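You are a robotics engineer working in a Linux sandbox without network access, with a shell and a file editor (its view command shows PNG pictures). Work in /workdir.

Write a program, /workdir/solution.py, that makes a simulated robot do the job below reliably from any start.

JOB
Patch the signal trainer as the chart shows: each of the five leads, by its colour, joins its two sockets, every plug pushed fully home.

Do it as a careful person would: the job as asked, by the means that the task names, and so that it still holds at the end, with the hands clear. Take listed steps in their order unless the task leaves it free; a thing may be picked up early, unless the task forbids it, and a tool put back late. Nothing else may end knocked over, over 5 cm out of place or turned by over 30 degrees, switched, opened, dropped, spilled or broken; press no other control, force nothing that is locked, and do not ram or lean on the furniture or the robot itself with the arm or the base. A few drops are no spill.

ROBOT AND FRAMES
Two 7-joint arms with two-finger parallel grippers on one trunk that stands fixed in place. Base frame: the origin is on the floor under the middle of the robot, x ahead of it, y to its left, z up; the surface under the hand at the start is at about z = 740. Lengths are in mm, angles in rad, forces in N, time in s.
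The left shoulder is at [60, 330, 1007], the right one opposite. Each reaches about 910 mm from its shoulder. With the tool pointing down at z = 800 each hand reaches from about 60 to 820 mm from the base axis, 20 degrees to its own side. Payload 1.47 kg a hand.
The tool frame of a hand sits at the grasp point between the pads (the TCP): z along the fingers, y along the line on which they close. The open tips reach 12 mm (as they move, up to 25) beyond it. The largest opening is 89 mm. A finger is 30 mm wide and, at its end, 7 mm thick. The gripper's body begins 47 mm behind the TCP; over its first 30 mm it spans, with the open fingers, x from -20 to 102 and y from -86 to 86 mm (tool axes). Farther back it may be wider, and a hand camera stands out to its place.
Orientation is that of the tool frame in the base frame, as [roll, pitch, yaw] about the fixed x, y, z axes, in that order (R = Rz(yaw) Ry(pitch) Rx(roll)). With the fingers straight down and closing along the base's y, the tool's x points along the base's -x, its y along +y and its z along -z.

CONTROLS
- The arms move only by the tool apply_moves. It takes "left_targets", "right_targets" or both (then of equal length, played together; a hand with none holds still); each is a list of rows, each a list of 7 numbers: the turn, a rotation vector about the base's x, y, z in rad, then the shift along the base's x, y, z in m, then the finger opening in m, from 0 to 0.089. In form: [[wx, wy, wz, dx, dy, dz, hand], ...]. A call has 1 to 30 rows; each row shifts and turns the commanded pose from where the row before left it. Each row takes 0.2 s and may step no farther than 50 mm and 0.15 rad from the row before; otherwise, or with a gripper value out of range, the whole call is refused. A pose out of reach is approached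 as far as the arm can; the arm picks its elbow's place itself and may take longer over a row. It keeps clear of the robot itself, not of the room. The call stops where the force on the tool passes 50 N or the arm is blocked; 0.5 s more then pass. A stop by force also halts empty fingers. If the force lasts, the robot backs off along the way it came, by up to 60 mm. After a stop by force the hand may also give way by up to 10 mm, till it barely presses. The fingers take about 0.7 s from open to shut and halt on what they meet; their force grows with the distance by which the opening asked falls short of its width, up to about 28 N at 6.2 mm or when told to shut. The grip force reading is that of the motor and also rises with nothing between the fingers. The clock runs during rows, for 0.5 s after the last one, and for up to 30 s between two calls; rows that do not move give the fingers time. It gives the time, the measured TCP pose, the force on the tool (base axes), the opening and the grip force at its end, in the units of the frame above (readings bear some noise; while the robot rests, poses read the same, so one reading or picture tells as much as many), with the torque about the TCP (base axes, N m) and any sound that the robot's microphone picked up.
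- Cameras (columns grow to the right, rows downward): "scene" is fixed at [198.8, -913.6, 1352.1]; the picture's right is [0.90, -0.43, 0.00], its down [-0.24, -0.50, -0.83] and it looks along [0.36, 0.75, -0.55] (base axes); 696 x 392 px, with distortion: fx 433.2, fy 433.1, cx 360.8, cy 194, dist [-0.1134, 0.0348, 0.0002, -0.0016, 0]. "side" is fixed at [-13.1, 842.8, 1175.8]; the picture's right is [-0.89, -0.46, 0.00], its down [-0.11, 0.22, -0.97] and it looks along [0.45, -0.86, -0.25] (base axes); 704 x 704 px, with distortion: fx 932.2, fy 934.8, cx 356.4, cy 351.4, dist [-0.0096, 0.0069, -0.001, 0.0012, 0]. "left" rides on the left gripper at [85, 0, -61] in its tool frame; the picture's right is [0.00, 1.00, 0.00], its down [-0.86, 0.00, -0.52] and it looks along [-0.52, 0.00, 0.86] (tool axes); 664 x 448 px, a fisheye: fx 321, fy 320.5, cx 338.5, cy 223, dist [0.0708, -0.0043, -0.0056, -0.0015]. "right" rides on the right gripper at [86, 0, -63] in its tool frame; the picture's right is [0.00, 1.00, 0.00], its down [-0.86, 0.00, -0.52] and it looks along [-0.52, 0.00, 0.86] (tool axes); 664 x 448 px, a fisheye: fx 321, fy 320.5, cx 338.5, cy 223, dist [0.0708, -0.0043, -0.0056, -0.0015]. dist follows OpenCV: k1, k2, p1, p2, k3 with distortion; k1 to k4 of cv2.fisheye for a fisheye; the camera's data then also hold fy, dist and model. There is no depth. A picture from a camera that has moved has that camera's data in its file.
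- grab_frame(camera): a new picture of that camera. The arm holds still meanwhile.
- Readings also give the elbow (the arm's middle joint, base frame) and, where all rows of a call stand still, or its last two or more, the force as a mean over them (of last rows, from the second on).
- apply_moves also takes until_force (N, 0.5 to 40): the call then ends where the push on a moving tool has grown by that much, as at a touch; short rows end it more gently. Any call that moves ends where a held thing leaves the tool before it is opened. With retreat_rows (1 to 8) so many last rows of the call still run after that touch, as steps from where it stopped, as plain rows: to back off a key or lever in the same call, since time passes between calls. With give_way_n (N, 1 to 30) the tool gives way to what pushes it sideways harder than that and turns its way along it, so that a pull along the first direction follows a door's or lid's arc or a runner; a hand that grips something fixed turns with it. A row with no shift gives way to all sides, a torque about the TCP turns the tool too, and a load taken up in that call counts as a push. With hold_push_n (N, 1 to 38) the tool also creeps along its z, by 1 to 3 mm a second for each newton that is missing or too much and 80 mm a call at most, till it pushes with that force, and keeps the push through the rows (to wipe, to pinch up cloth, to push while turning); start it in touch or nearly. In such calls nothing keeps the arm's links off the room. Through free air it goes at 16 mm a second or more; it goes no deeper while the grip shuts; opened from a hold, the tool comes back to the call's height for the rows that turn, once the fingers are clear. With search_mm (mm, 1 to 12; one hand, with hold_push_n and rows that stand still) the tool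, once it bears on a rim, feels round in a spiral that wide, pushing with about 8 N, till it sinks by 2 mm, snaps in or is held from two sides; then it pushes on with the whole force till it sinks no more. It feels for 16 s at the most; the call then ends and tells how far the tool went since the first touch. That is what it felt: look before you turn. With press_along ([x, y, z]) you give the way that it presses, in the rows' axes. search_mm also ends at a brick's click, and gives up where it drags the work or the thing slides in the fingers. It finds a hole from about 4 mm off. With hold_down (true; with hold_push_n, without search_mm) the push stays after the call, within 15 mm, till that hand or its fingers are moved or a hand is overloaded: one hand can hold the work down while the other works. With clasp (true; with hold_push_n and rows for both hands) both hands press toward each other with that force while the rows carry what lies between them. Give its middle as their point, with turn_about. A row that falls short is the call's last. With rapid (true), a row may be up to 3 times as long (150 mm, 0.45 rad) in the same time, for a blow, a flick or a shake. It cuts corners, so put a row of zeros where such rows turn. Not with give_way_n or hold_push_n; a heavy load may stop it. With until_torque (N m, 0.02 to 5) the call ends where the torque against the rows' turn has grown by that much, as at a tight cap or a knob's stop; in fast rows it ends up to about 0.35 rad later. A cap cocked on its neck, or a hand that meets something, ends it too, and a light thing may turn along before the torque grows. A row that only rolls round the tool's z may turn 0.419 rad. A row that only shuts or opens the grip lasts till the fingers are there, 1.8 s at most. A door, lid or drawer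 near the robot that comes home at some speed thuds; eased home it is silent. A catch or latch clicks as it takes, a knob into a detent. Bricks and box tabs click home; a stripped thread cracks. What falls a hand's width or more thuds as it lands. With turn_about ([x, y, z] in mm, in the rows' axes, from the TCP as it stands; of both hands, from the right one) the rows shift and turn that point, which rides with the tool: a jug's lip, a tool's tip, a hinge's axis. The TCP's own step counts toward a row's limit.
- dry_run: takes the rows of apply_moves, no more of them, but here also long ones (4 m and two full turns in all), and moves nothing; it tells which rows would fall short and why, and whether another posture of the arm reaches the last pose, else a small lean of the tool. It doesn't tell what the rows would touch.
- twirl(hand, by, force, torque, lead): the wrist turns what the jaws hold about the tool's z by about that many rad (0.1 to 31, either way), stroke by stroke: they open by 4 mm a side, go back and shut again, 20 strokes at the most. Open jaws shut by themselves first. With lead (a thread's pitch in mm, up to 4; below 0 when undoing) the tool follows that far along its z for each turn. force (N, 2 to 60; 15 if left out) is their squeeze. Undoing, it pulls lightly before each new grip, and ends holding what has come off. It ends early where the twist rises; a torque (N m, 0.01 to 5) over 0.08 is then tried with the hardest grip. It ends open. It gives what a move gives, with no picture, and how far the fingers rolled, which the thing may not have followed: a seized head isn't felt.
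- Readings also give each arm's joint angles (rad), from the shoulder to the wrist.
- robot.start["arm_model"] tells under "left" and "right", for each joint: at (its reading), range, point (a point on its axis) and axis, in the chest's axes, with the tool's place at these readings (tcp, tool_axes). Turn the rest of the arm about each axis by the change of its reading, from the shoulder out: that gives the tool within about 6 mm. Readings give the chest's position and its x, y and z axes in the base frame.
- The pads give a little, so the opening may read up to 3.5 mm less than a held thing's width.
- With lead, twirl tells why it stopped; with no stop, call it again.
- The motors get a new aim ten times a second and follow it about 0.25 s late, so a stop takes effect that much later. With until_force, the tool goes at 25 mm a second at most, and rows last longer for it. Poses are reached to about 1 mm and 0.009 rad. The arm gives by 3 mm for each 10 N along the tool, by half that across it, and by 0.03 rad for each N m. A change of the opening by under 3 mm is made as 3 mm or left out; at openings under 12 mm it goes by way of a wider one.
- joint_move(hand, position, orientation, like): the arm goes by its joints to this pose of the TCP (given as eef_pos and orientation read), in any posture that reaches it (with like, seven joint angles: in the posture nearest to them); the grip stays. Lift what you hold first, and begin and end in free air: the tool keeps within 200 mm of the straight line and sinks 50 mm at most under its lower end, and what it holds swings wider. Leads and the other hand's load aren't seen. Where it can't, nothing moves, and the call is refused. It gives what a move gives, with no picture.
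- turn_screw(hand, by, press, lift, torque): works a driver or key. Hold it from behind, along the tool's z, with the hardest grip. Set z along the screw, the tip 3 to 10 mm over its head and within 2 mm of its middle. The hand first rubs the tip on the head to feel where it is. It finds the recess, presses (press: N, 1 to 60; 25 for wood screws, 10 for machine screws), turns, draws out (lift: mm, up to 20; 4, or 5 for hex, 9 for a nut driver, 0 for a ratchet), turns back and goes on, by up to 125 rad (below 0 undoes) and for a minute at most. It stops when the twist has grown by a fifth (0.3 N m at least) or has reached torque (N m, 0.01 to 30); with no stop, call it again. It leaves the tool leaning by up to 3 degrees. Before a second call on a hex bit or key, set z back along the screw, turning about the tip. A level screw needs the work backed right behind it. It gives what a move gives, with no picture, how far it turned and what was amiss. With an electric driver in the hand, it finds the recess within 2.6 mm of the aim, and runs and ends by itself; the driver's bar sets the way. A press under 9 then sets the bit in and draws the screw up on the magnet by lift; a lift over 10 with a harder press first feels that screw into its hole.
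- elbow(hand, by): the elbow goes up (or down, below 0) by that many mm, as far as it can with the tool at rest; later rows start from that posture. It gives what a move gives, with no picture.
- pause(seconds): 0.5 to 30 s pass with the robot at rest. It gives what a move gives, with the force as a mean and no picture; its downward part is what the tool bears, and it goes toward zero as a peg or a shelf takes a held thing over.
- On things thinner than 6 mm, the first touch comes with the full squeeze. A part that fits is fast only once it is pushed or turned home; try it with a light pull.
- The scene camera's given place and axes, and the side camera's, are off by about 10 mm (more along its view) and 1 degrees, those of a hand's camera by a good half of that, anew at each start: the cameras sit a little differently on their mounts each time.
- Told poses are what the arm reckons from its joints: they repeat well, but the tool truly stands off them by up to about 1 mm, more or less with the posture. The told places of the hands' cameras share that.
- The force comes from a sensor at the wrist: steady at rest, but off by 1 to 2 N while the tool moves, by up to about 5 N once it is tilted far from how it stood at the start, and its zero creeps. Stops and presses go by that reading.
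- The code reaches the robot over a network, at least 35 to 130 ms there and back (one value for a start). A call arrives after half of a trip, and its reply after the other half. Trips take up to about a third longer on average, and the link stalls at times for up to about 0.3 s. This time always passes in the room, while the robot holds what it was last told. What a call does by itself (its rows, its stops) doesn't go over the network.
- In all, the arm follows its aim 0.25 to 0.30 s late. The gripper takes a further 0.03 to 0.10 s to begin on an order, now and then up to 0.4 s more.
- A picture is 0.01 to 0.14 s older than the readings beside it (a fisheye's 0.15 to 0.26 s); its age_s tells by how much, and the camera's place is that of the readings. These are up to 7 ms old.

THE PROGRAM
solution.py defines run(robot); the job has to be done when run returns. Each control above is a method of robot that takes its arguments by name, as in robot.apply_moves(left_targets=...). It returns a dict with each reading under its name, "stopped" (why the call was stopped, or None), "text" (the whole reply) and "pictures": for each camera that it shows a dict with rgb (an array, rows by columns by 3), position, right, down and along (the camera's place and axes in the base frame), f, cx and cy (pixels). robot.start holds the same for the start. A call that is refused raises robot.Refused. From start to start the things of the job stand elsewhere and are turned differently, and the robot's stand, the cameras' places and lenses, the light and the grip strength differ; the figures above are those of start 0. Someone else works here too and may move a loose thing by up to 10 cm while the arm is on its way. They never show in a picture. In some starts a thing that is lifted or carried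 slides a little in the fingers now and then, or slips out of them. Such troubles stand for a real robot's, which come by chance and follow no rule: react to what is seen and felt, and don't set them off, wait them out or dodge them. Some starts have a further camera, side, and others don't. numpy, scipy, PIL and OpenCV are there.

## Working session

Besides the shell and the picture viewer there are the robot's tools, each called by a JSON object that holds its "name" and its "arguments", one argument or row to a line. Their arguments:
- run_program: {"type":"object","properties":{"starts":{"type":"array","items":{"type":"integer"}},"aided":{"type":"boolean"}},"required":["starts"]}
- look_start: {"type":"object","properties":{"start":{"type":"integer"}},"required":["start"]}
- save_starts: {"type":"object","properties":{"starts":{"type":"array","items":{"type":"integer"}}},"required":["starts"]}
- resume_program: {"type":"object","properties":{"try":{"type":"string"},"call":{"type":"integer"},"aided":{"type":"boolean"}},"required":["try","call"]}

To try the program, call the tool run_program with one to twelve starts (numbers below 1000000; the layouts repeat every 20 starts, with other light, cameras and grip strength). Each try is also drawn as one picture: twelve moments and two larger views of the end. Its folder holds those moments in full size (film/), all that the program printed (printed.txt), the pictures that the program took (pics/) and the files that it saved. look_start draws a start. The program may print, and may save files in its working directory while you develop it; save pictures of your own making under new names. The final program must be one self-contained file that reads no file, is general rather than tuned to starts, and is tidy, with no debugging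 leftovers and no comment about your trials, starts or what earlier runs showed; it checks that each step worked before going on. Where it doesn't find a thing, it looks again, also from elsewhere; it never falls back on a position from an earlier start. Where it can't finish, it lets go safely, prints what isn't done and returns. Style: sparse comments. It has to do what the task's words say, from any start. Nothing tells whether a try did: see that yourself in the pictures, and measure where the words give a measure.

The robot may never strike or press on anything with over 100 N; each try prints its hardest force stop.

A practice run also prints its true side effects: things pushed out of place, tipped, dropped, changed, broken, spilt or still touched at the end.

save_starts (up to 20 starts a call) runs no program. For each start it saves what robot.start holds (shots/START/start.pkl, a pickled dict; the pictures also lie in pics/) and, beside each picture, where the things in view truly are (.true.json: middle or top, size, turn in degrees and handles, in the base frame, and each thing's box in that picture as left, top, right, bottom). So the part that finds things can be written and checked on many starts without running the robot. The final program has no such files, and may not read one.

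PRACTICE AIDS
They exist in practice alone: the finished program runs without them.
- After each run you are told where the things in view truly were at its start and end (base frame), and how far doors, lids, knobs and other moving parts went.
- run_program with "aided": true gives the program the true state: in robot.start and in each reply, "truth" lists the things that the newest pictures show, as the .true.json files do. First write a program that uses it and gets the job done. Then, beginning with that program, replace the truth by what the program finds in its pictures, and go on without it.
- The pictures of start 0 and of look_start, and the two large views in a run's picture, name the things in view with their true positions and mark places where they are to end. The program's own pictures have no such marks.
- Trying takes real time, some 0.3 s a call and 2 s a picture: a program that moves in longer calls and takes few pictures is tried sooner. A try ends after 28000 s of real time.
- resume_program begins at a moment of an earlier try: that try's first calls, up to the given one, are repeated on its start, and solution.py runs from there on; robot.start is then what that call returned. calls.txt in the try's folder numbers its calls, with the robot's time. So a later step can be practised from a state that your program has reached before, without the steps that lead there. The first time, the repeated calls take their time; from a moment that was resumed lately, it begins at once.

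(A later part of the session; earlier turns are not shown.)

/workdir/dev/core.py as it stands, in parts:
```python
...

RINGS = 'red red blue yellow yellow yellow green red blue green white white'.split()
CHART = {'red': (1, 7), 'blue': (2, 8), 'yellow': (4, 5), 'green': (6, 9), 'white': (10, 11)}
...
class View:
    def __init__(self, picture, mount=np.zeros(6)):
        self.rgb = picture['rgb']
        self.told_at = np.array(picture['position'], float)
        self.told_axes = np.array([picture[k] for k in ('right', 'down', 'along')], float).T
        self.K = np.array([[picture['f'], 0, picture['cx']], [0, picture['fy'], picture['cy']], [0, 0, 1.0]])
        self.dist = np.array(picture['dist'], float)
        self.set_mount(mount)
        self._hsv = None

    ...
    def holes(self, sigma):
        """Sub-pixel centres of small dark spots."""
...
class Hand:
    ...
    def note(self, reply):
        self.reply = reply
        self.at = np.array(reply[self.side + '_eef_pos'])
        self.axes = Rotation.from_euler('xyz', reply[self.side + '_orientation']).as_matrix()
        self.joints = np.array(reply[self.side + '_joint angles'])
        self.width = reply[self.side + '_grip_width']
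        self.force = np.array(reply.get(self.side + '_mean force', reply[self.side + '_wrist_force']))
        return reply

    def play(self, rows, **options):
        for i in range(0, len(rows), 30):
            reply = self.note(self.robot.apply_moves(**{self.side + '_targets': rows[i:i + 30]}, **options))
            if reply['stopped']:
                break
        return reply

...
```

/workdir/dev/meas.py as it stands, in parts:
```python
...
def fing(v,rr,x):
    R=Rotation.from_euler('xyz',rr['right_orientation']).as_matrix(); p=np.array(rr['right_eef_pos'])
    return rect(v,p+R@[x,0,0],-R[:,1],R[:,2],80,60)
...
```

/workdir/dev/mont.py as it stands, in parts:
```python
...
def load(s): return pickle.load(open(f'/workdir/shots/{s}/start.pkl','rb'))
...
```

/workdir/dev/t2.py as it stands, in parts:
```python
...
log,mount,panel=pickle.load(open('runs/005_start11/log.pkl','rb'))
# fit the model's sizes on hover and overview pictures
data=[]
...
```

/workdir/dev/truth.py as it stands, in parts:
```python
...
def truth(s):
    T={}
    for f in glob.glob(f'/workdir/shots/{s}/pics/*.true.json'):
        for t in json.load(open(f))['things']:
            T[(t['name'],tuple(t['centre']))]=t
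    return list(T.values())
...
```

```bash
cd /workdir; cat > dev/main.py <<'E'
"""Patches the signal trainer with the right arm, guided by the camera on its hand."""
import itertools

import cv2
import numpy as np
from scipy import ndimage
from scipy.optimize import least_squares
from scipy.spatial.transform import Rotation

# Sockets are counted from the left of the panel.
RINGS = 'red red blue yellow yellow yellow green red blue green white white'.split()
CHART = {'red': (1, 7), 'blue': (2, 8), 'yellow': (4, 5), 'green': (6, 9), 'white': (10, 11)}
HUES = {'red': (0, 16), 'yellow': (46, 14), 'green': (130, 35), 'blue': (220, 25)}

TABLE = 740.0
SOCKET_Z = TABLE + 46
SOCKET_PITCH = 35.0
TRAINER = np.array([110.0, 444.0, 110.0])
PLUG_HALF = 7.0
PLUG_FACE = 12.7
PLUG_TIP = 29.0
LEAD_SPAN = 370.0
FINGERTIP = 25.1
TRAVEL_Z = TABLE + 145
SHOULDER = np.array([60.0, -330.0, 1007.0])
UP = np.array([0.0, 0.0, 1.0])
DEG = np.pi / 180


# ---------------------------------------------------------------- geometry

def unit(v):
    return v / np.linalg.norm(v, axis=-1, keepdims=True)


def wrap(angle):
    return (angle + np.pi) % (2 * np.pi) - np.pi


def heading(yaw):
    return np.array([np.cos(yaw), np.sin(yaw), 0.0])


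def bearing(v):
    return np.arctan2(v[1], v[0])


def at_height(point, z):
    return np.array([point[0], point[1], z])


def ramp(x, low, high):
    return np.clip((x - low) / (high - low), 0, 1)


def lattice(*ranges):
    return np.array(list(itertools.product(*ranges)), float)


def tool_axes(yaw, pitch=0.0, roll=0.0):
    """Fingers down and the camera looking toward yaw; pitch leans the hand back, roll to its right."""
    return Rotation.from_euler('ZXY', [yaw, roll, -pitch]).as_matrix() @ np.diag([-1.0, 1.0, -1.0])


def section(x, half, corner):
    """Outline of a rounded square across a plug's axis."""
    quarter, step = np.divmod(np.arange(12), 3)
    middle, angle = (quarter * 90 + 45) * DEG, (quarter * 90 + step * 45) * DEG
    inner = (half - corner) * np.sqrt(2)
    return np.stack([np.full(12, x), inner * np.cos(middle) + corner * np.cos(angle),
                     inner * np.sin(middle) + corner * np.sin(angle)], 1)


BODY = np.vstack([section(12.5, 7.1, 3.3), section(-12.5, 7.1, 3.3)])
SLEEVE = np.vstack([section(-12.5, 4.6, 4.6), section(-26, 2.7, 2.7)])
PIN = np.vstack([section(12.5, 2, 2), section(PLUG_TIP, 2, 2)])
TAIL = np.vstack([section(-26, 3, 3), section(-34, 7, 7)])


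class Box:
    def __init__(self, middle, axes, size):
        self.middle, self.axes, self.half = middle, axes, np.array(size) / 2

    def gap(self, points):
        beyond = np.abs((points - self.middle) @ self.axes) - self.half
        return (np.linalg.norm(beyond.clip(0), axis=-1) + beyond.max(-1).clip(None, 0)).min()


class Plug:
    """A plug's body; its x axis points along the pin."""

    def __init__(self, colour, at, yaw, tilt=0.0):
        self.colour, self.at, self.yaw, self.score = colour, np.array(at, float), wrap(yaw), 0.0
        ahead, c, s = heading(yaw), np.cos(tilt), np.sin(tilt)
        self.axes = np.stack([c * ahead + s * UP, heading(yaw + np.pi / 2), c * UP - s * ahead], 1)

    def place(self, points):
        return self.at + np.asarray(points, float) @ self.axes.T

    def box(self):
        return Box(self.place([-3, 0, 0]), self.axes, [34, 14, 14])


class Panel:
    def __init__(self, middle, yaw):
        self.middle, self.yaw = np.array(middle, float), yaw
        self.inward, self.left = heading(yaw), heading(yaw + np.pi / 2)
        self.sockets = self.middle + np.outer(5.5 - np.arange(12), self.left) * SOCKET_PITCH

    def point(self, along, before, z):
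        return at_height(self.middle + along * self.left - before * self.inward, z)

    def before(self, points):
        return (self.middle - points) @ self.inward

    def box(self):
        middle = self.point(0, -TRAINER[0] / 2, TABLE + TRAINER[2] / 2)
        return Box(middle, np.stack([self.inward, self.left, UP], 1), TRAINER)

    def seated(self, k, proud=0.0):
        return Plug(RINGS[k], at_height(self.sockets[k] - (PLUG_FACE + proud) * self.inward, SOCKET_Z), self.yaw)


# ---------------------------------------------------------------- vision

class View:
    """A picture of a hand's fisheye camera; mount corrects the told pose of the camera."""

    def __init__(self, picture, mount):
        self.rgb = picture['rgb']
        self.told_at = np.array(picture['position'], float)
        self.told_axes = np.array([picture[k] for k in ('right', 'down', 'along')], float).T
        self.focal = np.array([picture['f'], picture['fy']], float)
        self.centre = np.array([picture['cx'], picture['cy']], float)
        self.lens = [*picture['dist'][::-1], 1.0]
        self.set_mount(mount)
        self.balance()
        self.cache = {}

    def set_mount(self, mount):
        self.at = self.told_at + self.told_axes @ mount[:3]
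        self.axes = self.told_axes @ Rotation.from_rotvec(mount[3:]).as_matrix()

    def balance(self):
        """Takes the grey table as the reference for colour and brightness."""
        image = cv2.GaussianBlur(self.rgb.astype(np.float32), (0, 0), 0.6) + 1
        rows, columns = np.mgrid[0:image.shape[0]:6, 0:image.shape[1]:6]
        steep = self.rays(np.dstack([columns, rows]))[..., 2]
        below = image[rows, columns][steep < np.quantile(steep, 0.6)]
        grey = below[below.min(1) > 0.65 * below.max(1)]
        grey = grey[grey[:, 1] > 0.6 * np.quantile(grey[:, 1], 0.8)]
        warmth = grey[:, 0] / grey[:, 2]
        table = grey[warmth < np.quantile(warmth, 0.3) * 1.03]
        cast = np.median(table / table[:, 1:2], 0) * np.median(table[:, 1])
        self.image = image / cast.astype(np.float32)
        self.hsv = cv2.cvtColor(self.image, cv2.COLOR_RGB2HSV)

    def project(self, points):
        p = (np.asarray(points, float) - self.at) @ self.axes
        radius = np.hypot(p[..., 0], p[..., 1]) + 1e-9
        angle = np.minimum(np.arctan2(radius, p[..., 2]), 1.4)
        stretch = angle * np.polyval(self.lens, angle ** 2) / radius
        return p[..., :2] * stretch[..., None] * self.focal + self.centre

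    def rays(self, pixels):
        q = (np.asarray(pixels, float) - self.centre) / self.focal
        angle = radius = np.linalg.norm(q, axis=-1, keepdims=True) + 1e-9
        for _ in range(8):
            angle = radius / np.polyval(self.lens, angle ** 2)
        return np.concatenate([q / radius * np.sin(angle), np.cos(angle)], -1) @ self.axes.T

    def on_plane(self, pixels, point, normal=UP):
        rays = self.rays(pixels)
        return self.at + rays * (((point - self.at) @ normal) / (rays @ normal))[..., None]

    def scale(self, point):
        return self.focal[0] / np.linalg.norm(point - self.at)

    def share(self, kind):
        """How much each pixel looks like a lead of this colour, or like the bare 'table'."""
        if kind not in self.cache:
            self.cache[kind] = self.classify(kind).astype(np.float32)
        return self.cache[kind]

    def classify(self, kind):
        hue, saturation, value = np.moveaxis(self.hsv, 2, 0)
        if kind in HUES:
            middle, span = HUES[kind]
            off = np.abs((hue - middle + 180) % 360 - 180)
            return ramp(off, 1.3 * span, 0.8 * span) * ramp(saturation, 0.2, 0.55) * ramp(value, 0.1, 0.22)
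        smooth = cv2.GaussianBlur(self.image, (0, 0), 0.8)
        warmth = np.log(smooth[..., 0] / smooth[..., 2])
        plain = (saturation < 0.1) & (value > 0.65)
        if kind == 'table':
            return plain & (np.abs(warmth) < 0.05) & (self.share('white') < 0.5)
        shrink = min(1.0, (self.at[2] - TABLE) / self.focal[0] / 2)
        ground = np.where(plain, value * 100, 100).clip(0, 255).astype(np.uint8)
        ground = cv2.medianBlur(cv2.resize(ground, None, fx=shrink, fy=shrink, interpolation=cv2.INTER_AREA), 25)
        lighter = value * 100 / cv2.resize(ground, value.shape[::-1]) - 1
        return ramp(lighter / 0.3 + warmth.clip(None, 0.1) / 0.08, 0.3, 1.1) * ramp(saturation, 0.2, 0.15)

    def sample(self, image, points):
        pixels = self.project(points)
        values = ndimage.map_coordinates(image, pixels.reshape(-1, 2).T[::-1], order=1)
        return values.reshape(pixels.shape[:-1])

    def outside(self, points, pixels):
        """Distance of the pixels from the outline of a convex body, below 0 inside it."""
        hull = cv2.convexHull(self.project(points).astype(np.float32))[:, 0].astype(float)
        normals = unit((np.roll(hull, -1, 0) - hull)[:, ::-1] * [1, -1] + 1e-9)
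        return (pixels @ normals.T - (hull * normals).sum(1)).max(1)

    def dark_spots(self, sigma):
        if sigma not in self.cache:
            level = np.log(self.hsv[..., 2] + 0.18)
            xx, yy, xy = (ndimage.gaussian_filter(level, sigma, order=o) for o in ((0, 2), (2, 0), (1, 1)))
            spot = np.sqrt((xx * yy - xy * xy).clip(0)) * sigma ** 2 * (xx > 0)
            y, x = np.add(np.nonzero(((spot == ndimage.maximum_filter(spot, 7)) & (spot > 0.06))[2:-2, 2:-2]), 2)
            shift = [(a - b) / (2 * (a + b - 2 * spot[y, x]))
                     for a, b in ((spot[y, x - 1], spot[y, x + 1]), (spot[y - 1, x], spot[y + 1, x]))]
            self.cache[sigma] = np.stack([x + shift[0], y + shift[1]], 1), spot[y, x]
        return self.cache[sigma]


def find_panel(view):
    """The row of coloured rings as (panel, {socket: pixel}), or None."""
    pixels, colours = [], []
    for colour in HUES:
        _, _, stats, centres = cv2.connectedComponentsWithStats((view.share(colour) > 0.3).astype(np.uint8))
        for (_, _, width, height, area), centre in zip(stats[1:], centres[1:]):
            if area > 8 and max(width, height) < 50:
                pixels.append(centre)
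                colours.append(colour)
    if len(pixels) < 6:
        return None
    spots = view.on_plane(pixels, SOCKET_Z * UP)[:, :2]
    same = np.array(colours)[:, None] == np.array(RINGS)
    pairs = np.argwhere(same)
    best, found = 5.0, None
    for i, a in pairs:
        for j, b in pairs[pairs[:, 1] > a + 2]:
            step = (spots[j] - spots[i]) / (b - a)
            if abs(np.hypot(*step) / SOCKET_PITCH - 1) > 0.15 or step[1] > -0.6 * SOCKET_PITCH:
                continue
            row = spots[i] + np.outer(np.arange(12) - a, step)
            gaps = np.linalg.norm(spots[:, None] - row, axis=2) + 99 * ~same
            score = (1 - (gaps.min(0) / 7) ** 2).clip(0).sum()
            if score > best:
                seen = {k: pixels[gaps[:, k].argmin()] for k in range(12) if gaps[:, k].min() < 6}
                best, found = score, (Panel([*row.mean(0), SOCKET_Z], np.arctan2(step[0], -step[1])), seen)
    return found


def find_holes(view, panel, sockets, reach):
    """{socket: pixel} for the holes that show within reach (mm) of where the panel has them."""
    seen = {}
    for k in sockets:
        scale = view.scale(panel.sockets[k])
        spots, strength = view.dark_spots(round(2 * max(1.2, 1.35 * scale)) / 2)
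        near = np.linalg.norm(spots - view.project(panel.sockets[k]), axis=1) < reach * scale
        if near.any():
            seen[k] = spots[near][strength[near].argmax()]
    return seen


def hole_errors(view, panel, seen):
    return (view.project(panel.sockets[list(seen)]) - np.reshape(list(seen.values()), (-1, 2))).ravel()


def fit_mount(sightings, mount, panel):
    """The camera's mount and the panel's pose from the sockets seen in several views, and the misfit."""
    def misfit(x):
        errors = [x[:3] / 20, x[3:6] / 0.03]
        for view, seen in sightings:
            view.set_mount(x[:6])
            errors.append(hole_errors(view, Panel(x[6:9], x[9]), seen))
        return np.concatenate(errors)

    x = least_squares(misfit, np.r_[mount, panel.middle, panel.yaw], loss='soft_l1', f_scale=0.7, x_scale='jac').x
    return x[:6], Panel(x[6:9], x[9]), np.quantile(np.abs(misfit(x)[6:]), 0.8)


def fit_panel(view, panel, seen):
    """The panel, slid on the table to match these holes."""
    def slid(x):
        return Panel(panel.middle + [x[0], x[1], 0], panel.yaw + x[2] / 200)

    def misfit(x):
        return np.r_[hole_errors(view, slid(x), seen), x / 10]

    return slid(least_squares(misfit, np.zeros(3), loss='cauchy', f_scale=1.0).x)


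def margin(view, plug, pixels):
    return np.minimum(view.outside(plug.place(BODY), pixels), view.outside(plug.place(SLEEVE), pixels))


def patch(view, plug, reach):
    """The pixels on and around a plug, but for those where its pin and cord may be."""
    scale = view.scale(plug.at)
    outline, step = view.project(plug.place(np.vstack([BODY, SLEEVE]))), max(1, int(0.8 * scale))
    low = np.maximum(outline.min(0) - reach * scale, 0).astype(int)
    high = np.maximum(np.minimum(outline.max(0) + reach * scale, view.rgb.shape[1::-1]).astype(int), low)
    pixels = np.mgrid[low[0]:high[0]:step, low[1]:high[1]:step].reshape(2, -1).T
    distance = margin(view, plug, pixels)
    around = (distance < reach * scale) & (view.outside(plug.place(TAIL), pixels) > 0)
    if plug.colour == 'white':
        around &= view.outside(plug.place(PIN), pixels) > scale
    return pixels[around | (distance < 0)]


def rate(view, plug):
    pixels = patch(view, plug, 3.5)
    seen, distance = view.share(plug.colour)[pixels[:, 1], pixels[:, 0]], margin(view, plug, pixels)
    inner, outer = seen[distance < -0.5], seen[distance > 0.5]
    return inner.mean() - outer.mean() if min(len(inner), len(outer)) > 10 else 0.0


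def refine(view, plug):
    """Slides and turns a level plug until its outline fits the picture."""
    for blur in (1.5, 0.5):
        pixels = patch(view, plug, 5)
        if len(pixels) < 30:
            return plug
        seen, soft = view.share(plug.colour)[pixels[:, 1], pixels[:, 0]], max(1, blur * view.scale(plug.at))

        def moved(x):
            return Plug(plug.colour, plug.at + [x[0] - 10, x[1] - 10, 0], plug.yaw + (x[2] - 10) / 20)

        def misfit(x):
            return 0.5 - 0.5 * np.tanh(margin(view, moved(x), pixels) / soft) - seen

        plug = moved(least_squares(misfit, np.full(3, 10.0), diff_step=0.01, max_nfev=8, xtol=1e-3, ftol=1e-3).x)
    plug.score = rate(view, plug)
    return plug


def cord_behind(view, plug):
    fan = np.array([heading(plug.yaw + np.pi + a) for a in np.linspace(-1.2, 1.2, 25)])
    points = plug.place([-26, 0, -3]) + fan[:, None] * np.arange(7, 24, 2)[:, None]
    return view.sample(view.share(plug.colour), points).mean(1).max()


def find_plugs(view, colour, centre, radius, panel, seated):
    """The plugs of a colour that lie on the table, the best match first."""
    steps = np.arange(-radius, radius, 1.5)
    grid = np.stack(np.meshgrid(centre[0] + steps, centre[1] + steps, [TABLE + PLUG_HALF]), -1)[:, :, 0]
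    flat = view.sample(view.share(colour), grid)
    mass = ndimage.gaussian_filter(flat, 3)
    blob = mass - ndimage.gaussian_filter(flat, 12)
    peaks = (mass == ndimage.maximum_filter(mass, 13)) & (mass > 0.5) & (blob > 0.25) & (panel.before(grid) > -40)
    around = np.array([22 * heading(a) for a in np.arange(24) * 15 * DEG])
    found = []
    for seed in grid[peaks][np.argsort(-blob[peaks])][:10]:
        pixel = view.project(seed)[None]
        if (panel.box().gap(seed) < 2 or view.sample(view.share('table'), seed + around).mean() < 0.15
                or any(margin(view, plug, pixel) < 2 for plug in seated if plug.colour == colour)):
            continue
        guess = max((Plug(colour, seed, yaw) for yaw in np.arange(8) * np.pi / 8), key=lambda p: rate(view, p))
        both = [refine(view, Plug(colour, seed, guess.yaw + flip)) for flip in (0, np.pi)]
        for plug in both:
            plug.score += 0.25 * (cord_behind(view, plug) - 1)
        plug = max(both, key=lambda p: p.score)
        if plug.score > 0.5:
            found.append(plug)
    found.sort(key=lambda p: -p.score)
    return [p for i, p in enumerate(found) if all(np.linalg.norm(p.at - q.at) > 12 for q in found[:i])]


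def standing_proud(view, panel, k):
    """How far the plug in socket k is from home, or None where none shows there."""
    trials = np.arange(-3, 16, 0.5)
    scores = [rate(view, panel.seated(k, proud)) for proud in trials]
    return trials[np.argmax(scores)] if max(scores) > 0.45 else None


# ---------------------------------------------------------------- motion

class Arm:
    def __init__(self, robot, side):
        self.robot, self.side = robot, side
        self.note(robot.start)
        self.opening, self.mount = min(self.width, 89.0), np.zeros(6)

    def note(self, reply):
        self.reply, self.stopped = reply, reply['stopped']
        self.at = np.array(reply[self.side + '_eef_pos'])
        self.axes = Rotation.from_euler('xyz', reply[self.side + '_orientation']).as_matrix()
        self.yaw = bearing(-self.axes[:, 0])
        self.joints = np.array(reply[self.side + '_joint angles'])
        self.elbow = np.array(reply[self.side + '_elbow'])
        self.width = reply[self.side + '_grip_width']
        self.force = np.array(reply.get(self.side + '_mean force', reply[self.side + '_wrist_force']))

    def row(self, turn=(0, 0, 0), shift=(0, 0, 0)):
        return [*map(float, turn), *(float(s) / 1000 for s in shift), float(self.opening) / 1000]

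    def play(self, rows, **options):
        """Tells whether all rows ran without a stop."""
        for i in range(0, len(rows), 30):
            self.note(self.robot.apply_moves(**{self.side + '_targets': rows[i:i + 30]}, **options))
            if self.stopped:
                return False
        return True

    def shift(self, by, step=40.0, rest=1, **options):
        count = max(1, int(np.ceil(np.linalg.norm(by) / step)))
        return self.play([self.row(shift=by / count)] * count + [self.row()] * rest, **options)

    def move(self, at, axes, spin=0.0, rest=2, **options):
        """Goes straight to a pose; spin says which way round the hand turns about the vertical."""
        spun = Rotation.from_rotvec(spin * UP)
        rest_turn = (spun.inv() * Rotation.from_matrix(axes @ self.axes.T)).as_rotvec()
        shift = at - self.at
        count = int(np.ceil(max(np.linalg.norm(shift) / 40, (abs(spin) + np.linalg.norm(rest_turn)) / 0.14, 1)))
        share = np.linspace(0, 1, count + 1)[:, None]
        path = Rotation.from_rotvec(share * spin * UP) * Rotation.from_rotvec(share * rest_turn)
        rows = [self.row(turn, shift / count) for turn in (path[1:] * path[:-1].inv()).as_rotvec()]
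        return self.play(rows + [self.row()] * rest, **options) and np.linalg.norm(at - self.at) < 4

    def spin_to(self, at, yaw):
        """The turn toward yaw that keeps the last joint within its range."""
        azimuth = bearing(at - SHOULDER)
        joint = wrap(np.pi + azimuth - yaw)
        if joint * self.joints[6] < 0 and abs(joint) > np.pi - 12 * DEG:
            joint += 2 * np.pi * np.sign(self.joints[6])
        rough = self.joints[6] - joint + azimuth - bearing(self.at - self.elbow)
        return rough + wrap(yaw - self.yaw - rough)

    def travel(self, at, axes):
        return self.move(at, axes, self.spin_to(at, bearing(-axes[:, 0])))

    def rise(self):
        if self.at[2] < TRAVEL_Z - 5:
            self.shift(-self.axes[:, 2] * (TRAVEL_Z - self.at[2]) / -self.axes[2, 2], rest=0)

    def grip(self, opening):
        if opening != self.opening:
            self.opening = opening
            self.play([self.row()] * 3)

    def look(self):
        return View(self.robot.grab_frame(camera=self.side)['pictures'][self.side], self.mount)


class Grip:
    """A way to take a plug off the table; only a square one holds it well enough to plug it in."""

    def __init__(self, plug, turn=0.0, lean=0.0, opening=24.0, back=8.0, lift=1.5, aside=0.0):
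        self.plug, self.turn, self.opening = plug, turn, opening
        self.square = turn == 0 and abs(lean) < 9 * DEG and lift < 2
        self.axes = tool_axes(plug.yaw + turn, 0, lean)
        sunk = (PLUG_HALF - lift - (opening / 2 + 7) * abs(np.sin(lean))) / np.cos(lean)
        self.at = plug.place([-back, aside, 0]) - (FINGERTIP - sunk) * self.axes[:, 2]

    def hand(self):
        """Points on the fingers, their knuckles, the gripper's body and the camera."""
        inner, across = self.opening / 2, np.linspace(-15, 15, 5)
        half = np.vstack([lattice(across, [inner, inner + 7], np.linspace(FINGERTIP, 10, 4)),
                          lattice(across, [inner, inner + 14], np.linspace(10, -25, 6)),
                          lattice(across, [inner + 51], [-47, -65, -85]),
                          lattice([-20, 20, 60, 102], [0, 35], [-47, -65, -85])])
        return self.at + np.vstack([half, half * [1, -1, 1]]) @ self.axes.T

    def gap(self, boxes):
        hand = self.hand()
        return min(box.gap(hand) for box in boxes)

    def cord_in_the_way(self, view):
        """Whether a cord lies where the fingers come down or close."""
        side = np.arange(10.5, self.opening / 2 + 8)
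        points = self.plug.place(lattice(np.arange(-24, 9), np.r_[side, -side], [2 - PLUG_HALF]))
        return sum((view.sample(view.share(colour), points) > 0.6).sum() for colour in CHART) > 10


def reachable(at, axes):
    wrist = at - 247 * axes[:, 2] - SHOULDER
    return np.hypot(np.hypot(*wrist[:2]) - 76, wrist[2]) < 640


# ---------------------------------------------------------------- the job

class Job:
    def __init__(self, robot):
        self.robot, self.arm = robot, Arm(robot, 'right')
        self.panel, self.filled, self.lying, self.overview = None, set(), [], None

    def park_left_arm(self):
        left = Arm(self.robot, 'left')
        left.move(np.array([380.0, 330.0, 1130.0]), tool_axes(45 * DEG), rest=0)

    def facing(self, turn=0.0, pitch=0.0, roll=0.0):
        """The hand toward the panel, turned and rolled toward the side where the wrist has room."""
        side = np.sign(self.arm.joints[6])
        return tool_axes(self.panel.yaw + side * turn * DEG, pitch * DEG, side * roll * DEG)

    def spot_panel(self):
        found = find_panel(self.arm.look())
        for x, y in ((400, -280), (450, -120), (420, -450), (300, -280)):
            if not found:
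                self.arm.travel(np.array([x, y, 1060.0]), tool_axes(np.sign(self.arm.joints[6]) * 25 * DEG))
                found = find_panel(self.arm.look())
        self.panel = found and found[0]
        return bool(found)

    def calibrate(self):
        """Finds the panel and the camera's true mount from five views of the sockets."""
        if not self.spot_panel():
            return False
        arm, side, sightings = self.arm, np.sign(self.arm.joints[6]), []
        for along, before, z, *angles in ((-60, 130, 220, 25, 0, 0), (-100, 90, 120, 25, 20, 0), (-20, 90, 120, 25, 15, 20),
                                          (-20, 90, 120, 35, 0, -20), (-170, 120, 160, 80, 0, 0)):
            arm.move(self.panel.point(side * along, before, TABLE + z), self.facing(*angles), rest=3)
            view = arm.look()
            found = find_panel(view)
            if found:
                sightings.append((view, found[1]))
        if len(sightings) < 4:
            return False
        mount, panel, _ = fit_mount(sightings, arm.mount, self.panel)
        sightings = [(view, find_holes(view, panel, range(12), 2)) for view, _ in sightings]
        mount, panel, misfit = fit_mount(sightings, mount, panel)
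        if misfit > 0.7 or sum(len(seen) for _, seen in sightings) < 30:
            return False
        arm.mount, self.panel = mount, panel
        return True

    def track_panel(self, view):
        empty = [k for k in range(12) if k not in self.filled]
        seen = find_holes(view, self.panel, empty, 4)
        if len(seen) >= 2:
            self.panel = fit_panel(view, self.panel, seen)
        return seen

    def seated(self):
        return [self.panel.seated(k) for k in self.filled]

    def missing(self, colour):
        return [k for k in CHART[colour] if k not in self.filled]

    def survey(self):
        """Finds the loose plugs, from further places while some are missing."""
        arm, self.lying = self.arm, []
        for i, (along, before, z) in enumerate(((0, 170, 270), (170, 200, 220), (-170, 200, 220), (0, 80, 200))):
            at = self.panel.point(along, before, TABLE + z)
            arm.rise()
            arm.travel(at, tool_axes(bearing(at - SHOULDER) + np.sign(arm.joints[6]) * 12 * DEG, -15 * DEG))
            view = arm.look()
            if i == 0:
                self.overview = view
                self.track_panel(view)
            for colour in CHART:
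                if self.missing(colour):
                    self.lying += find_plugs(view, colour, self.panel.point(0, 170, 0), 400, self.panel, self.seated())
            self.lying.sort(key=lambda p: -p.score)
            kept = []
            for plug in self.lying:
                mates = [p for p in kept if p.colour == plug.colour]
                if len(mates) < len(self.missing(plug.colour)) and all(np.linalg.norm(p.at - plug.at) > 15 for p in mates):
                    kept.append(plug)
            self.lying = kept
            if sum(p.score > 0.6 for p in kept) == 10 - len(self.filled):
                break

    def other_end(self, plug):
        ends = [p.at for p in self.lying + self.seated() if p.colour == plug.colour]
        ends = [at for at in ends if np.linalg.norm(at - plug.at) > 12]
        return ends[0] if ends else None

    def choose(self):
        """The next plug and its socket: a lead is finished first, then the one nearest to the panel follows."""
        def order(colour):
            return len(self.missing(colour)), np.mean([self.panel.before(p.at) for p in self.lying if p.colour == colour])

        colour = min({p.colour for p in self.lying}, key=order)
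        plugs = sorted((p for p in self.lying if p.colour == colour), key=lambda p: -p.at @ self.panel.left)
        sockets = self.missing(colour)
        if len(plugs) < 2:
            return plugs[0], min(sockets, key=lambda k: np.linalg.norm(self.panel.sockets[k] - plugs[0].at))
        first = min((0, 1), key=lambda i: np.linalg.norm(self.panel.sockets[sockets[i]] - plugs[1 - i].at))
        return plugs[first], sockets[first]

    def obstacles(self, plug):
        others = [p for p in self.lying + self.seated() if np.linalg.norm(p.at - plug.at) > 9]
        return [self.panel.box()] + [p.box() for p in others]

    def plan(self, plug, view):
        """The best grip on a plug that clears the trainer and the other plugs, or None."""
        away = np.sign(plug.axes[:, 1] @ self.panel.inward) * DEG
        grips = [Grip(plug, lean=lean * away, opening=opening, lift=1.5 - lean / 10)
                 for lean in (0, 4, 8) for opening in (24, 20)]
        grips = [grip for grip in grips if not grip.cord_in_the_way(view)]
        grips += [Grip(plug, turn, 0, opening, 4, 4.8) for turn in (0, np.pi) for opening in (24, 20)]
        grips += [Grip(plug, 0, lean * away, 22, 2, 0.5) for lean in (12, 16, 20)]
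        grips += [Grip(plug, turn * DEG, 0, 54, 6, 4.5, -np.sign(turn) * aside)
                  for aside in (0, 6, 12, 16) for turn in (90, -90, 80, -80, 100, -100)]
        boxes = self.obstacles(plug)
        return next((g for g in grips if g.gap(boxes[:1]) > 3 and g.gap(boxes) > 1 and reachable(g.at, g.axes)), None)

    def pick(self, plug):
        """Takes hold of a plug and returns the grip, or None."""
        arm, view = self.arm, self.overview
        for attempt in range(4):
            grip = self.plan(plug, view)
            if grip is None:
                return None
            above = grip.at + grip.axes[:, 2] * (TRAVEL_Z - grip.at[2]) / grip.axes[2, 2]
            if attempt and np.linalg.norm(above - arm.at) < 15 and np.abs(grip.axes - arm.axes).max() < 0.2:
                break
            arm.opening = grip.opening
            arm.travel(above, grip.axes)
            view = arm.look()
            found = find_plugs(view, plug.colour, plug.at, 40, self.panel, self.seated())
            if not found:
                return None
            self.lying = [p for p in self.lying if p is not plug]
            plug = min(found, key=lambda p: np.linalg.norm(p.at - plug.at))
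            self.lying.append(plug)
        else:
            return None
        arm.opening, down = grip.opening, grip.axes[:, 2]
        arm.move(above, grip.axes, rest=0)
        if not arm.move(grip.at - 16 * down, grip.axes, rest=1, until_force=6):
            return None
        arm.move(grip.at - 16 * down, grip.axes, rest=0)
        touched = not arm.shift(grip.at - arm.at, step=2.5, until_force=2.5)
        if arm.at[2] > grip.at[2] + 5:
            return None
        if touched:
            arm.shift(-1.0 * down)
            grip.square &= arm.at[2] < grip.at[2] + 2.5
        arm.grip(0)
        grip.square &= arm.width < 15.5
        grip.held = (plug.at - arm.at) @ arm.axes * [1, 0, 1]
        return grip if arm.width > 11 else None

    def lift(self, plug):
        """Rises to travelling height, a little toward the lead's other end so that the cord stays slack."""
        arm, end = self.arm, self.other_end(plug)
        arm.rise()
        return arm.width > 11

    def free_spot(self, plug):
        """The nearest bare place where the plug can be taken squarely."""
        view, end = self.overview, self.other_end(plug)
        bare = np.maximum(view.share('table'), cv2.dilate(view.share(plug.colour), np.ones((5, 5))))
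        footprint = lattice(np.arange(-32, 33, 2), np.arange(-21, 22, 1.5), [-PLUG_HALF])
        options = lattice(np.arange(-200, 201, 8), np.arange(-200, 201, 8), np.arange(-180, 180, 30))
        for dx, dy, turn in options[np.argsort(np.linalg.norm(options * [1, 1, 0.8], axis=1))]:
            spot = Plug(plug.colour, plug.at + [dx, dy, 0], plug.yaw + turn * DEG)
            if self.panel.before(spot.at) < 75 or (end is not None and np.linalg.norm(spot.at - end) > LEAD_SPAN - 25):
                continue
            if view.sample(bare, spot.place(footprint)).mean() > 0.995 and Grip(spot).gap(self.obstacles(plug)) > 8:
                return spot
        return None

    def set_down(self, grip):
        arm, spot = self.arm, self.free_spot(grip.plug)
        if spot is None:
            spot = Plug(grip.plug.colour, self.panel.point(0, 180, TABLE + PLUG_HALF), self.panel.yaw)
        axes = tool_axes(spot.yaw + grip.turn)
        at = spot.at - axes @ grip.held
        arm.travel(at_height(at, TRAVEL_Z), axes)
        arm.move(at_height(at, TABLE + FINGERTIP + 35), axes, rest=0)
        arm.shift(-34 * UP, step=3, until_force=2.5)
        self.let_go(grip.opening)

    def let_go(self, opening=24.0):
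        self.arm.grip(opening)
        self.arm.rise()

    def insert(self, grip, k):
        """Brings the held plug before socket k and pushes it home; tells whether it went home."""
        arm = self.arm
        tip = grip.held - [PLUG_TIP, 0, 0]

        def pose(gap):
            target = at_height(self.panel.sockets[k] - gap * self.panel.inward, SOCKET_Z)
            for roll in (0, 4, 8, 12, 16):
                axes = tool_axes(self.panel.yaw, 0, roll * DEG)
                if reachable(target + (gap + 22) * self.panel.inward - axes @ tip, axes):
                    break
            return target - axes @ tip, axes

        def tip_depth():
            return -self.panel.before(arm.at + arm.axes @ tip)

        at, axes = pose(22)
        arm.travel(at_height(at, TRAVEL_Z), axes)
        if arm.width < 11 or not arm.move(at, axes, rest=3) or arm.width < 11:
            return False
        self.track_panel(arm.look())
        arm.move(*pose(7), rest=3)
        self.track_panel(arm.look())
        at, axes = pose(3)
        for _ in range(3):
            error = at + axes @ tip - arm.at - arm.axes @ tip
            if np.linalg.norm(error) > 0.3:
                arm.shift(error)
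        inward = self.panel.inward
        if not arm.shift(10 * inward, step=1.5, until_force=7) and tip_depth() < 4:
            arm.play([arm.row()] * 3, hold_push_n=9, search_mm=5, press_along=inward.tolist())
            if tip_depth() < 4:
                arm.shift(-25 * inward)
                return False
        home = PLUG_TIP - PLUG_FACE
        arm.shift((home + 5 - tip_depth()) * inward, step=2, rest=2)
        snapped = 'snap' in arm.reply['text']
        arm.shift((arm.force @ inward + 1) / 2.8 * inward)
        return snapped or tip_depth() > home - 1.5

    def patch_one(self, plug, k):
        arm = self.arm
        grip = self.pick(plug)
        if grip is None or not self.lift(grip.plug):
            self.let_go(max(arm.opening, arm.width + 8))
        elif not grip.square:
            self.set_down(grip)
        elif self.insert(grip, k):
            self.let_go()
            self.filled.add(k)
            standing_proud(arm.look(), self.panel, k)
        elif arm.width > 11:
            arm.rise()
            self.set_down(grip)
        else:
            self.let_go()

    def run(self):
        self.park_left_arm()
        if not any(self.calibrate() for _ in range(3)):
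            print('Not done: the panel of the trainer was not found.')
            return
        self.arm.grip(24.0)
        for _ in range(18):
            self.survey()
            if not self.lying:
                break
            self.patch_one(*self.choose())
        for colour in CHART:
            if self.missing(colour):
                print(f'Not done: the {colour} lead is not plugged in at both ends.')


def run(robot):
    Job(robot).run()
E
cat > dev/tail.py <<'E'


# ---- development logging
import pickle as _pk, time as _tm, traceback as _tb
np.set_printoptions(precision=1, suppress=True, legacy='1.25', linewidth=200)
_F = None; _LOG = []; _J = [None]; _N = [0]; _DEPTH = [0]
def _P(*a): print('  ' * _DEPTH[0], *a, file=_F, flush=True)
def _s(x):
    if isinstance(x, Plug): return f'{x.colour}{x.at}@{np.degrees(x.yaw):.0f}/{x.score:.2f}'
    if isinstance(x, Grip): return f'Grip(sq={x.square},turn={np.degrees(x.turn):.0f},lean={np.degrees(np.arccos(min(1,-x.axes[2,2]))):.0f},w={x.opening},z={x.at[2]:.1f},held={getattr(x,"held",None)})'
    if isinstance(x, (list, tuple)): return '[' + ', '.join(map(_s, x)) + ']'
    if isinstance(x, dict): return str(list(x))
    if isinstance(x, (View, Job, Panel)): return ''
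    if isinstance(x, float): return f'{x:.2f}'
    return str(x)
def _wrap(f, name, enter):
    def g(*a, **k):
        if enter: _P('>', name, *map(_s, a)); _DEPTH[0] += 1
        t = _tm.process_time()
        try: r = f(*a, **k)
        finally: _DEPTH[0] -= enter
        j = _J[0]; extra = ''
        if name in ('calibrate', 'track_panel') and j.panel: extra = f'{j.panel.middle} {np.degrees(j.panel.yaw):.2f} ' + (f'{j.arm.mount[:3]}' if name == 'calibrate' else '')
        if name == 'survey': extra = _s(j.lying)
        if name == 'fit_mount': r_ = r[2]
        else: r_ = r
        _P('<', name, *([] if enter else map(_s, a[-1:] if name == 'standing_proud' else [])), '=', _s(r_), extra, f'cpu{_tm.process_time()-t:.1f}' if _tm.process_time()-t > 2 else '')
        return r
    return g
class _Spy:
    def __init__(s, r): s.r = r; s.start = r.start; s.Refused = r.Refused
    def __getattr__(s, name):
        def call(**k):
            r = getattr(s.r, name)(**k); _N[0] += 1; j = _J[0]
            if name == 'grab_frame':
                a = j.arm; tag = [f.name for f in _tb.extract_stack() if f.name in vars(Job)][-1]
                p = dict(r['pictures'][k['camera']]); p['rgb'] = cv2.imencode('.png', p['rgb'])[1]
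                _LOG.append(dict(call=_N[0], tag=tag, pic=p, at=a.at, axes=a.axes, width=a.width, mount=a.mount, truth=r.get('truth'), filled=set(j.filled), panel=j.panel and (j.panel.middle, j.panel.yaw)))
                _P(f'#{_N[0]} PIC {len(_LOG)-1} {tag}')
            elif name != 'dry_run':
                side = 'left' if 'left_targets' in k else 'right'
                text = [l for l in r['text'].split('\n') if not l.startswith(('left', 'right', 'chest', 'time', 'done')) and l.strip()]
                o = {x: y for x, y in k.items() if not x.endswith('targets') and x != 'press_along'}
                _P(f'#{_N[0]} t{r["time_s"]:.0f} {side[0]} n{len(k.get(side+"_targets",[]))}', np.array(r[side+'_eef_pos']), 'F', np.array(r.get(side+'_mean force', r[side+'_wrist_force'])), 'w', r[side+'_grip_width'], 'J', np.array(r[side+'_joint angles'])[[0,2,6]], o or '', ' | '.join(text)[:260])
            return r
        return call
for _n in _ENTER if '_ENTER' in globals() else 'calibrate survey pick set_down insert patch_one inspect reseat enter push_home pull_out'.split():
    if hasattr(Job, _n): setattr(Job, _n, _wrap(getattr(Job, _n), _n, 1))
for _n in 'track_panel plan free_spot choose'.split():
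    if hasattr(Job, _n): setattr(Job, _n, _wrap(getattr(Job, _n), _n, 0))
for _n in 'fit_mount standing_proud pose_in_hand'.split():
    if _n in globals(): globals()[_n] = _wrap(globals()[_n], _n, 0)
def run(robot):
    global _F
    _F = open('log.txt', 'w'); _J[0] = j = Job(_Spy(robot))
    try: (_experiment if '_experiment' in globals() else Job.run)(j)
    except Exception: _P(_tb.format_exc()); print('EXCEPTION', _tb.format_exc()[-300:])
    finally: _pk.dump(_LOG, open('log.pkl', 'wb'))
E
cat > dev/build.sh <<'E'
#!/bin/bash
# build.sh [experiment.py]
cd /workdir; cat dev/main.py dev/tail.py $1 > solution.py; python3 -m py_compile solution.py
E
chmod +x dev/build.sh; dev/build.sh
cat > dev/t3.py <<'E'
import sys,time; sys.path.insert(0,'/workdir/dev')
from main import *; from mont import load; from truth import truth
np.set_printoptions(precision=1,suppress=True,legacy='1.25')
for s in range(20):
    t0=time.time(); v=View(load(s)['pictures']['right'],np.zeros(6)); f=find_panel(v)
    if not f: print(s,'no panel'); continue
    pn=f[0]; out=[]
    for c in CHART:
        T=[np.array(t['centre']) for t in truth(s) if t['name']==c+' patch plug']
        R=find_plugs(v,c,pn.point(0,170,0),400,pn,[])
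        out.append(c[0]+':'+','.join('%.2f%s'%(p.score,'' if min(np.linalg.norm(p.at-x) for x in T)<25 else '!') +('F' if (p.at[1]>-200)!=(p.yaw>0) else '') for p in R))
    print(s,len(f[1]),*out,round(time.time()-t0,1))
E
python3 dev/t3.py
```

```text
0 8 r:0.95,0.93 b:0.91,0.81 y:0.90,0.78 g:0.74,0.63 w:0.99,0.93 0.6
1 7 r:0.90,0.87,0.56! b:0.86,0.76 y:0.88,0.84 g:0.67,0.59 w:1.00,0.93 0.6
2 8 r:0.90,0.89,0.52! b:0.79,0.79 y:0.86,0.77 g:0.65,0.64 w:0.94,0.93 0.6
3 9 r:0.92,0.84 b:0.86,0.84 y:0.86,0.75 g:0.74,0.69 w:0.98,0.97 0.7
4 7 r:0.88,0.82,0.62! b:0.81,0.80 y:0.83,0.75 g:0.65,0.59 w:0.98,0.84 0.6
5 9 r:0.96,0.93 b:0.93,0.85 y:0.89,0.87 g:0.80,0.73 w:0.96,0.91,0.50!F 0.5
6 6 r:0.94,0.84!,0.51! b:0.82,0.76! y:0.88,0.87,0.60!F g:0.65,0.55 w:0.99,0.97 0.6
7 10 r:0.96,0.93 b:0.89,0.88 y:0.94,0.90,0.51! g:0.76,0.69 w:1.00,0.97 0.6
8 8 r:0.95,0.83 b:0.87,0.83 y:0.92,0.88 g:0.67,0.66 w:1.00,0.99 0.6
9 9 r:0.94,0.92 b:0.92,0.85 y:0.93,0.88 g:0.74,0.60 w:1.00,0.97 0.6
10 8 r:0.95,0.88 b:0.87,0.81 y:0.90,0.86 g:0.74,0.65 w:0.96 0.5
11 9 r:0.88,0.88,0.55! b:0.84,0.76 y:0.90,0.84 g:0.66,0.59 w:0.99,0.98 0.7
12 7 r:0.82,0.79!,0.52!F b:0.81,0.74! y:0.86,0.74!,0.60!F g:0.64 w:1.00,0.94 0.7
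13 7 r:0.95,0.89,0.62! b:0.90,0.80 y:0.92,0.90 g:0.66,0.50! w:0.96,0.94,0.59!F 0.6
14 8 r:0.88,0.83 b:0.81,0.78 y:0.89,0.87 g:0.59,0.59 w:0.99,0.96 0.6
15 9 r:0.89,0.87 b:0.82,0.80 y:0.82,0.80 g:0.65,0.63 w:0.98,0.98 0.6
16 9 r:0.95,0.94 b:0.86,0.85 y:0.93,0.92 g:0.73,0.69 w:0.99,0.99 0.7
17 no panel
18 8 r:0.89,0.89,0.58! b:0.86,0.79 y:0.82,0.76,0.61!F g:0.73,0.65 w:0.98,0.94 0.6
19 7 r:0.87,0.85 b:0.82,0.78 y:0.93,0.86 g:0.64,0.59 w:0.98,0.98 0.6
```

```bash
cd /workdir; python3 - <<'E'
s=open('dev/main.py').read()
s=s.replace("HUES = {'red': (0, 16), 'yellow': (46, 14), 'green': (130, 35), 'blue': (220, 25)}","# Hue, its tolerance and full saturation.\nHUES = {'red': (0, 16, 0.62), 'yellow': (46, 14, 0.58), 'green': (130, 35, 0.38), 'blue': (220, 25, 0.52)}")
s=s.replace("middle, span = HUES[kind]","middle, span, full = HUES[kind]").replace("ramp(saturation, 0.2, 0.55)","ramp(saturation / full, 0.4, 1)")
open('dev/main.py','w').write(s)
E
python3 dev/t3.py; dev/build.sh
```

```text
0 10 r:0.90,0.89 b:0.93,0.83 y:0.92,0.83 g:0.93,0.91 w:0.99,0.93 0.5
1 9 r:0.85,0.80,0.59! b:0.88,0.79 y:0.90,0.85 g:0.90,0.84 w:1.00,0.93 0.5
2 8 r:0.84,0.84,0.52! b:0.81,0.81 y:0.87,0.79 g:0.85,0.84 w:0.94,0.93 0.6
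3 10 r:0.89,0.82 b:0.88,0.85 y:0.87,0.78 g:0.89,0.88 w:0.98,0.97 0.6
4 7 r:0.82,0.77,0.62! b:0.83,0.82 y:0.84,0.78 g:0.86,0.81 w:0.98,0.84 0.6
5 10 r:0.93,0.89 b:0.94,0.87 y:0.91,0.90 g:0.95,0.94 w:0.96,0.91,0.50!F 0.5
6 7 r:0.90,0.77!,0.58! b:0.84,0.79! y:0.88,0.86!,0.53! g:0.85,0.81 w:0.99,0.97 0.6
7 10 r:0.91,0.88 b:0.91,0.89 y:0.95,0.92 g:0.91,0.90 w:1.00,0.97 0.5
8 8 r:0.90,0.81 b:0.89,0.85 y:0.93,0.89 g:0.89,0.87 w:0.99,0.99 0.6
9 9 r:0.92,0.90 b:0.93,0.87 y:0.94,0.90 g:0.94,0.85 w:0.99,0.97 0.6
10 9 r:0.90,0.85 b:0.89,0.83 y:0.92,0.90 g:0.95,0.91 w:0.95 0.5
11 9 r:0.85,0.83 b:0.86,0.78 y:0.90,0.86 g:0.86,0.83 w:0.99,0.98 0.7
12 7 r:0.78,0.77!,0.53! b:0.84,0.76! y:0.88,0.77!,0.63!F g:0.86,0.79! w:1.00,0.94 0.7
13 9 r:0.89,0.87,0.60! b:0.92,0.83 y:0.91,0.91 g:0.87,0.84 w:0.96,0.94,0.58!F 0.6
14 10 r:0.82,0.76 b:0.83,0.81 y:0.91,0.87 g:0.83,0.82 w:0.99,0.96,0.51!F 0.6
15 10 r:0.86,0.85 b:0.84,0.82 y:0.83,0.80 g:0.89,0.85 w:0.98,0.98 0.5
16 9 r:0.90,0.89,0.55! b:0.88,0.86 y:0.93,0.92 g:0.94,0.89 w:0.99,0.99 0.6
17 6 r:0.82,0.82,0.58! b:0.88,0.82 y:0.91,0.84 g:0.92,0.87 w:0.98,0.86 0.6
18 10 r:0.87,0.86,0.53! b:0.87,0.81 y:0.85,0.79,0.56!F g:0.91,0.91 w:0.98,0.94,0.54!F 0.6
19 9 r:0.82,0.80 b:0.84,0.80 y:0.93,0.86 g:0.89,0.84 w:0.98,0.98,0.51!F 0.6
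```

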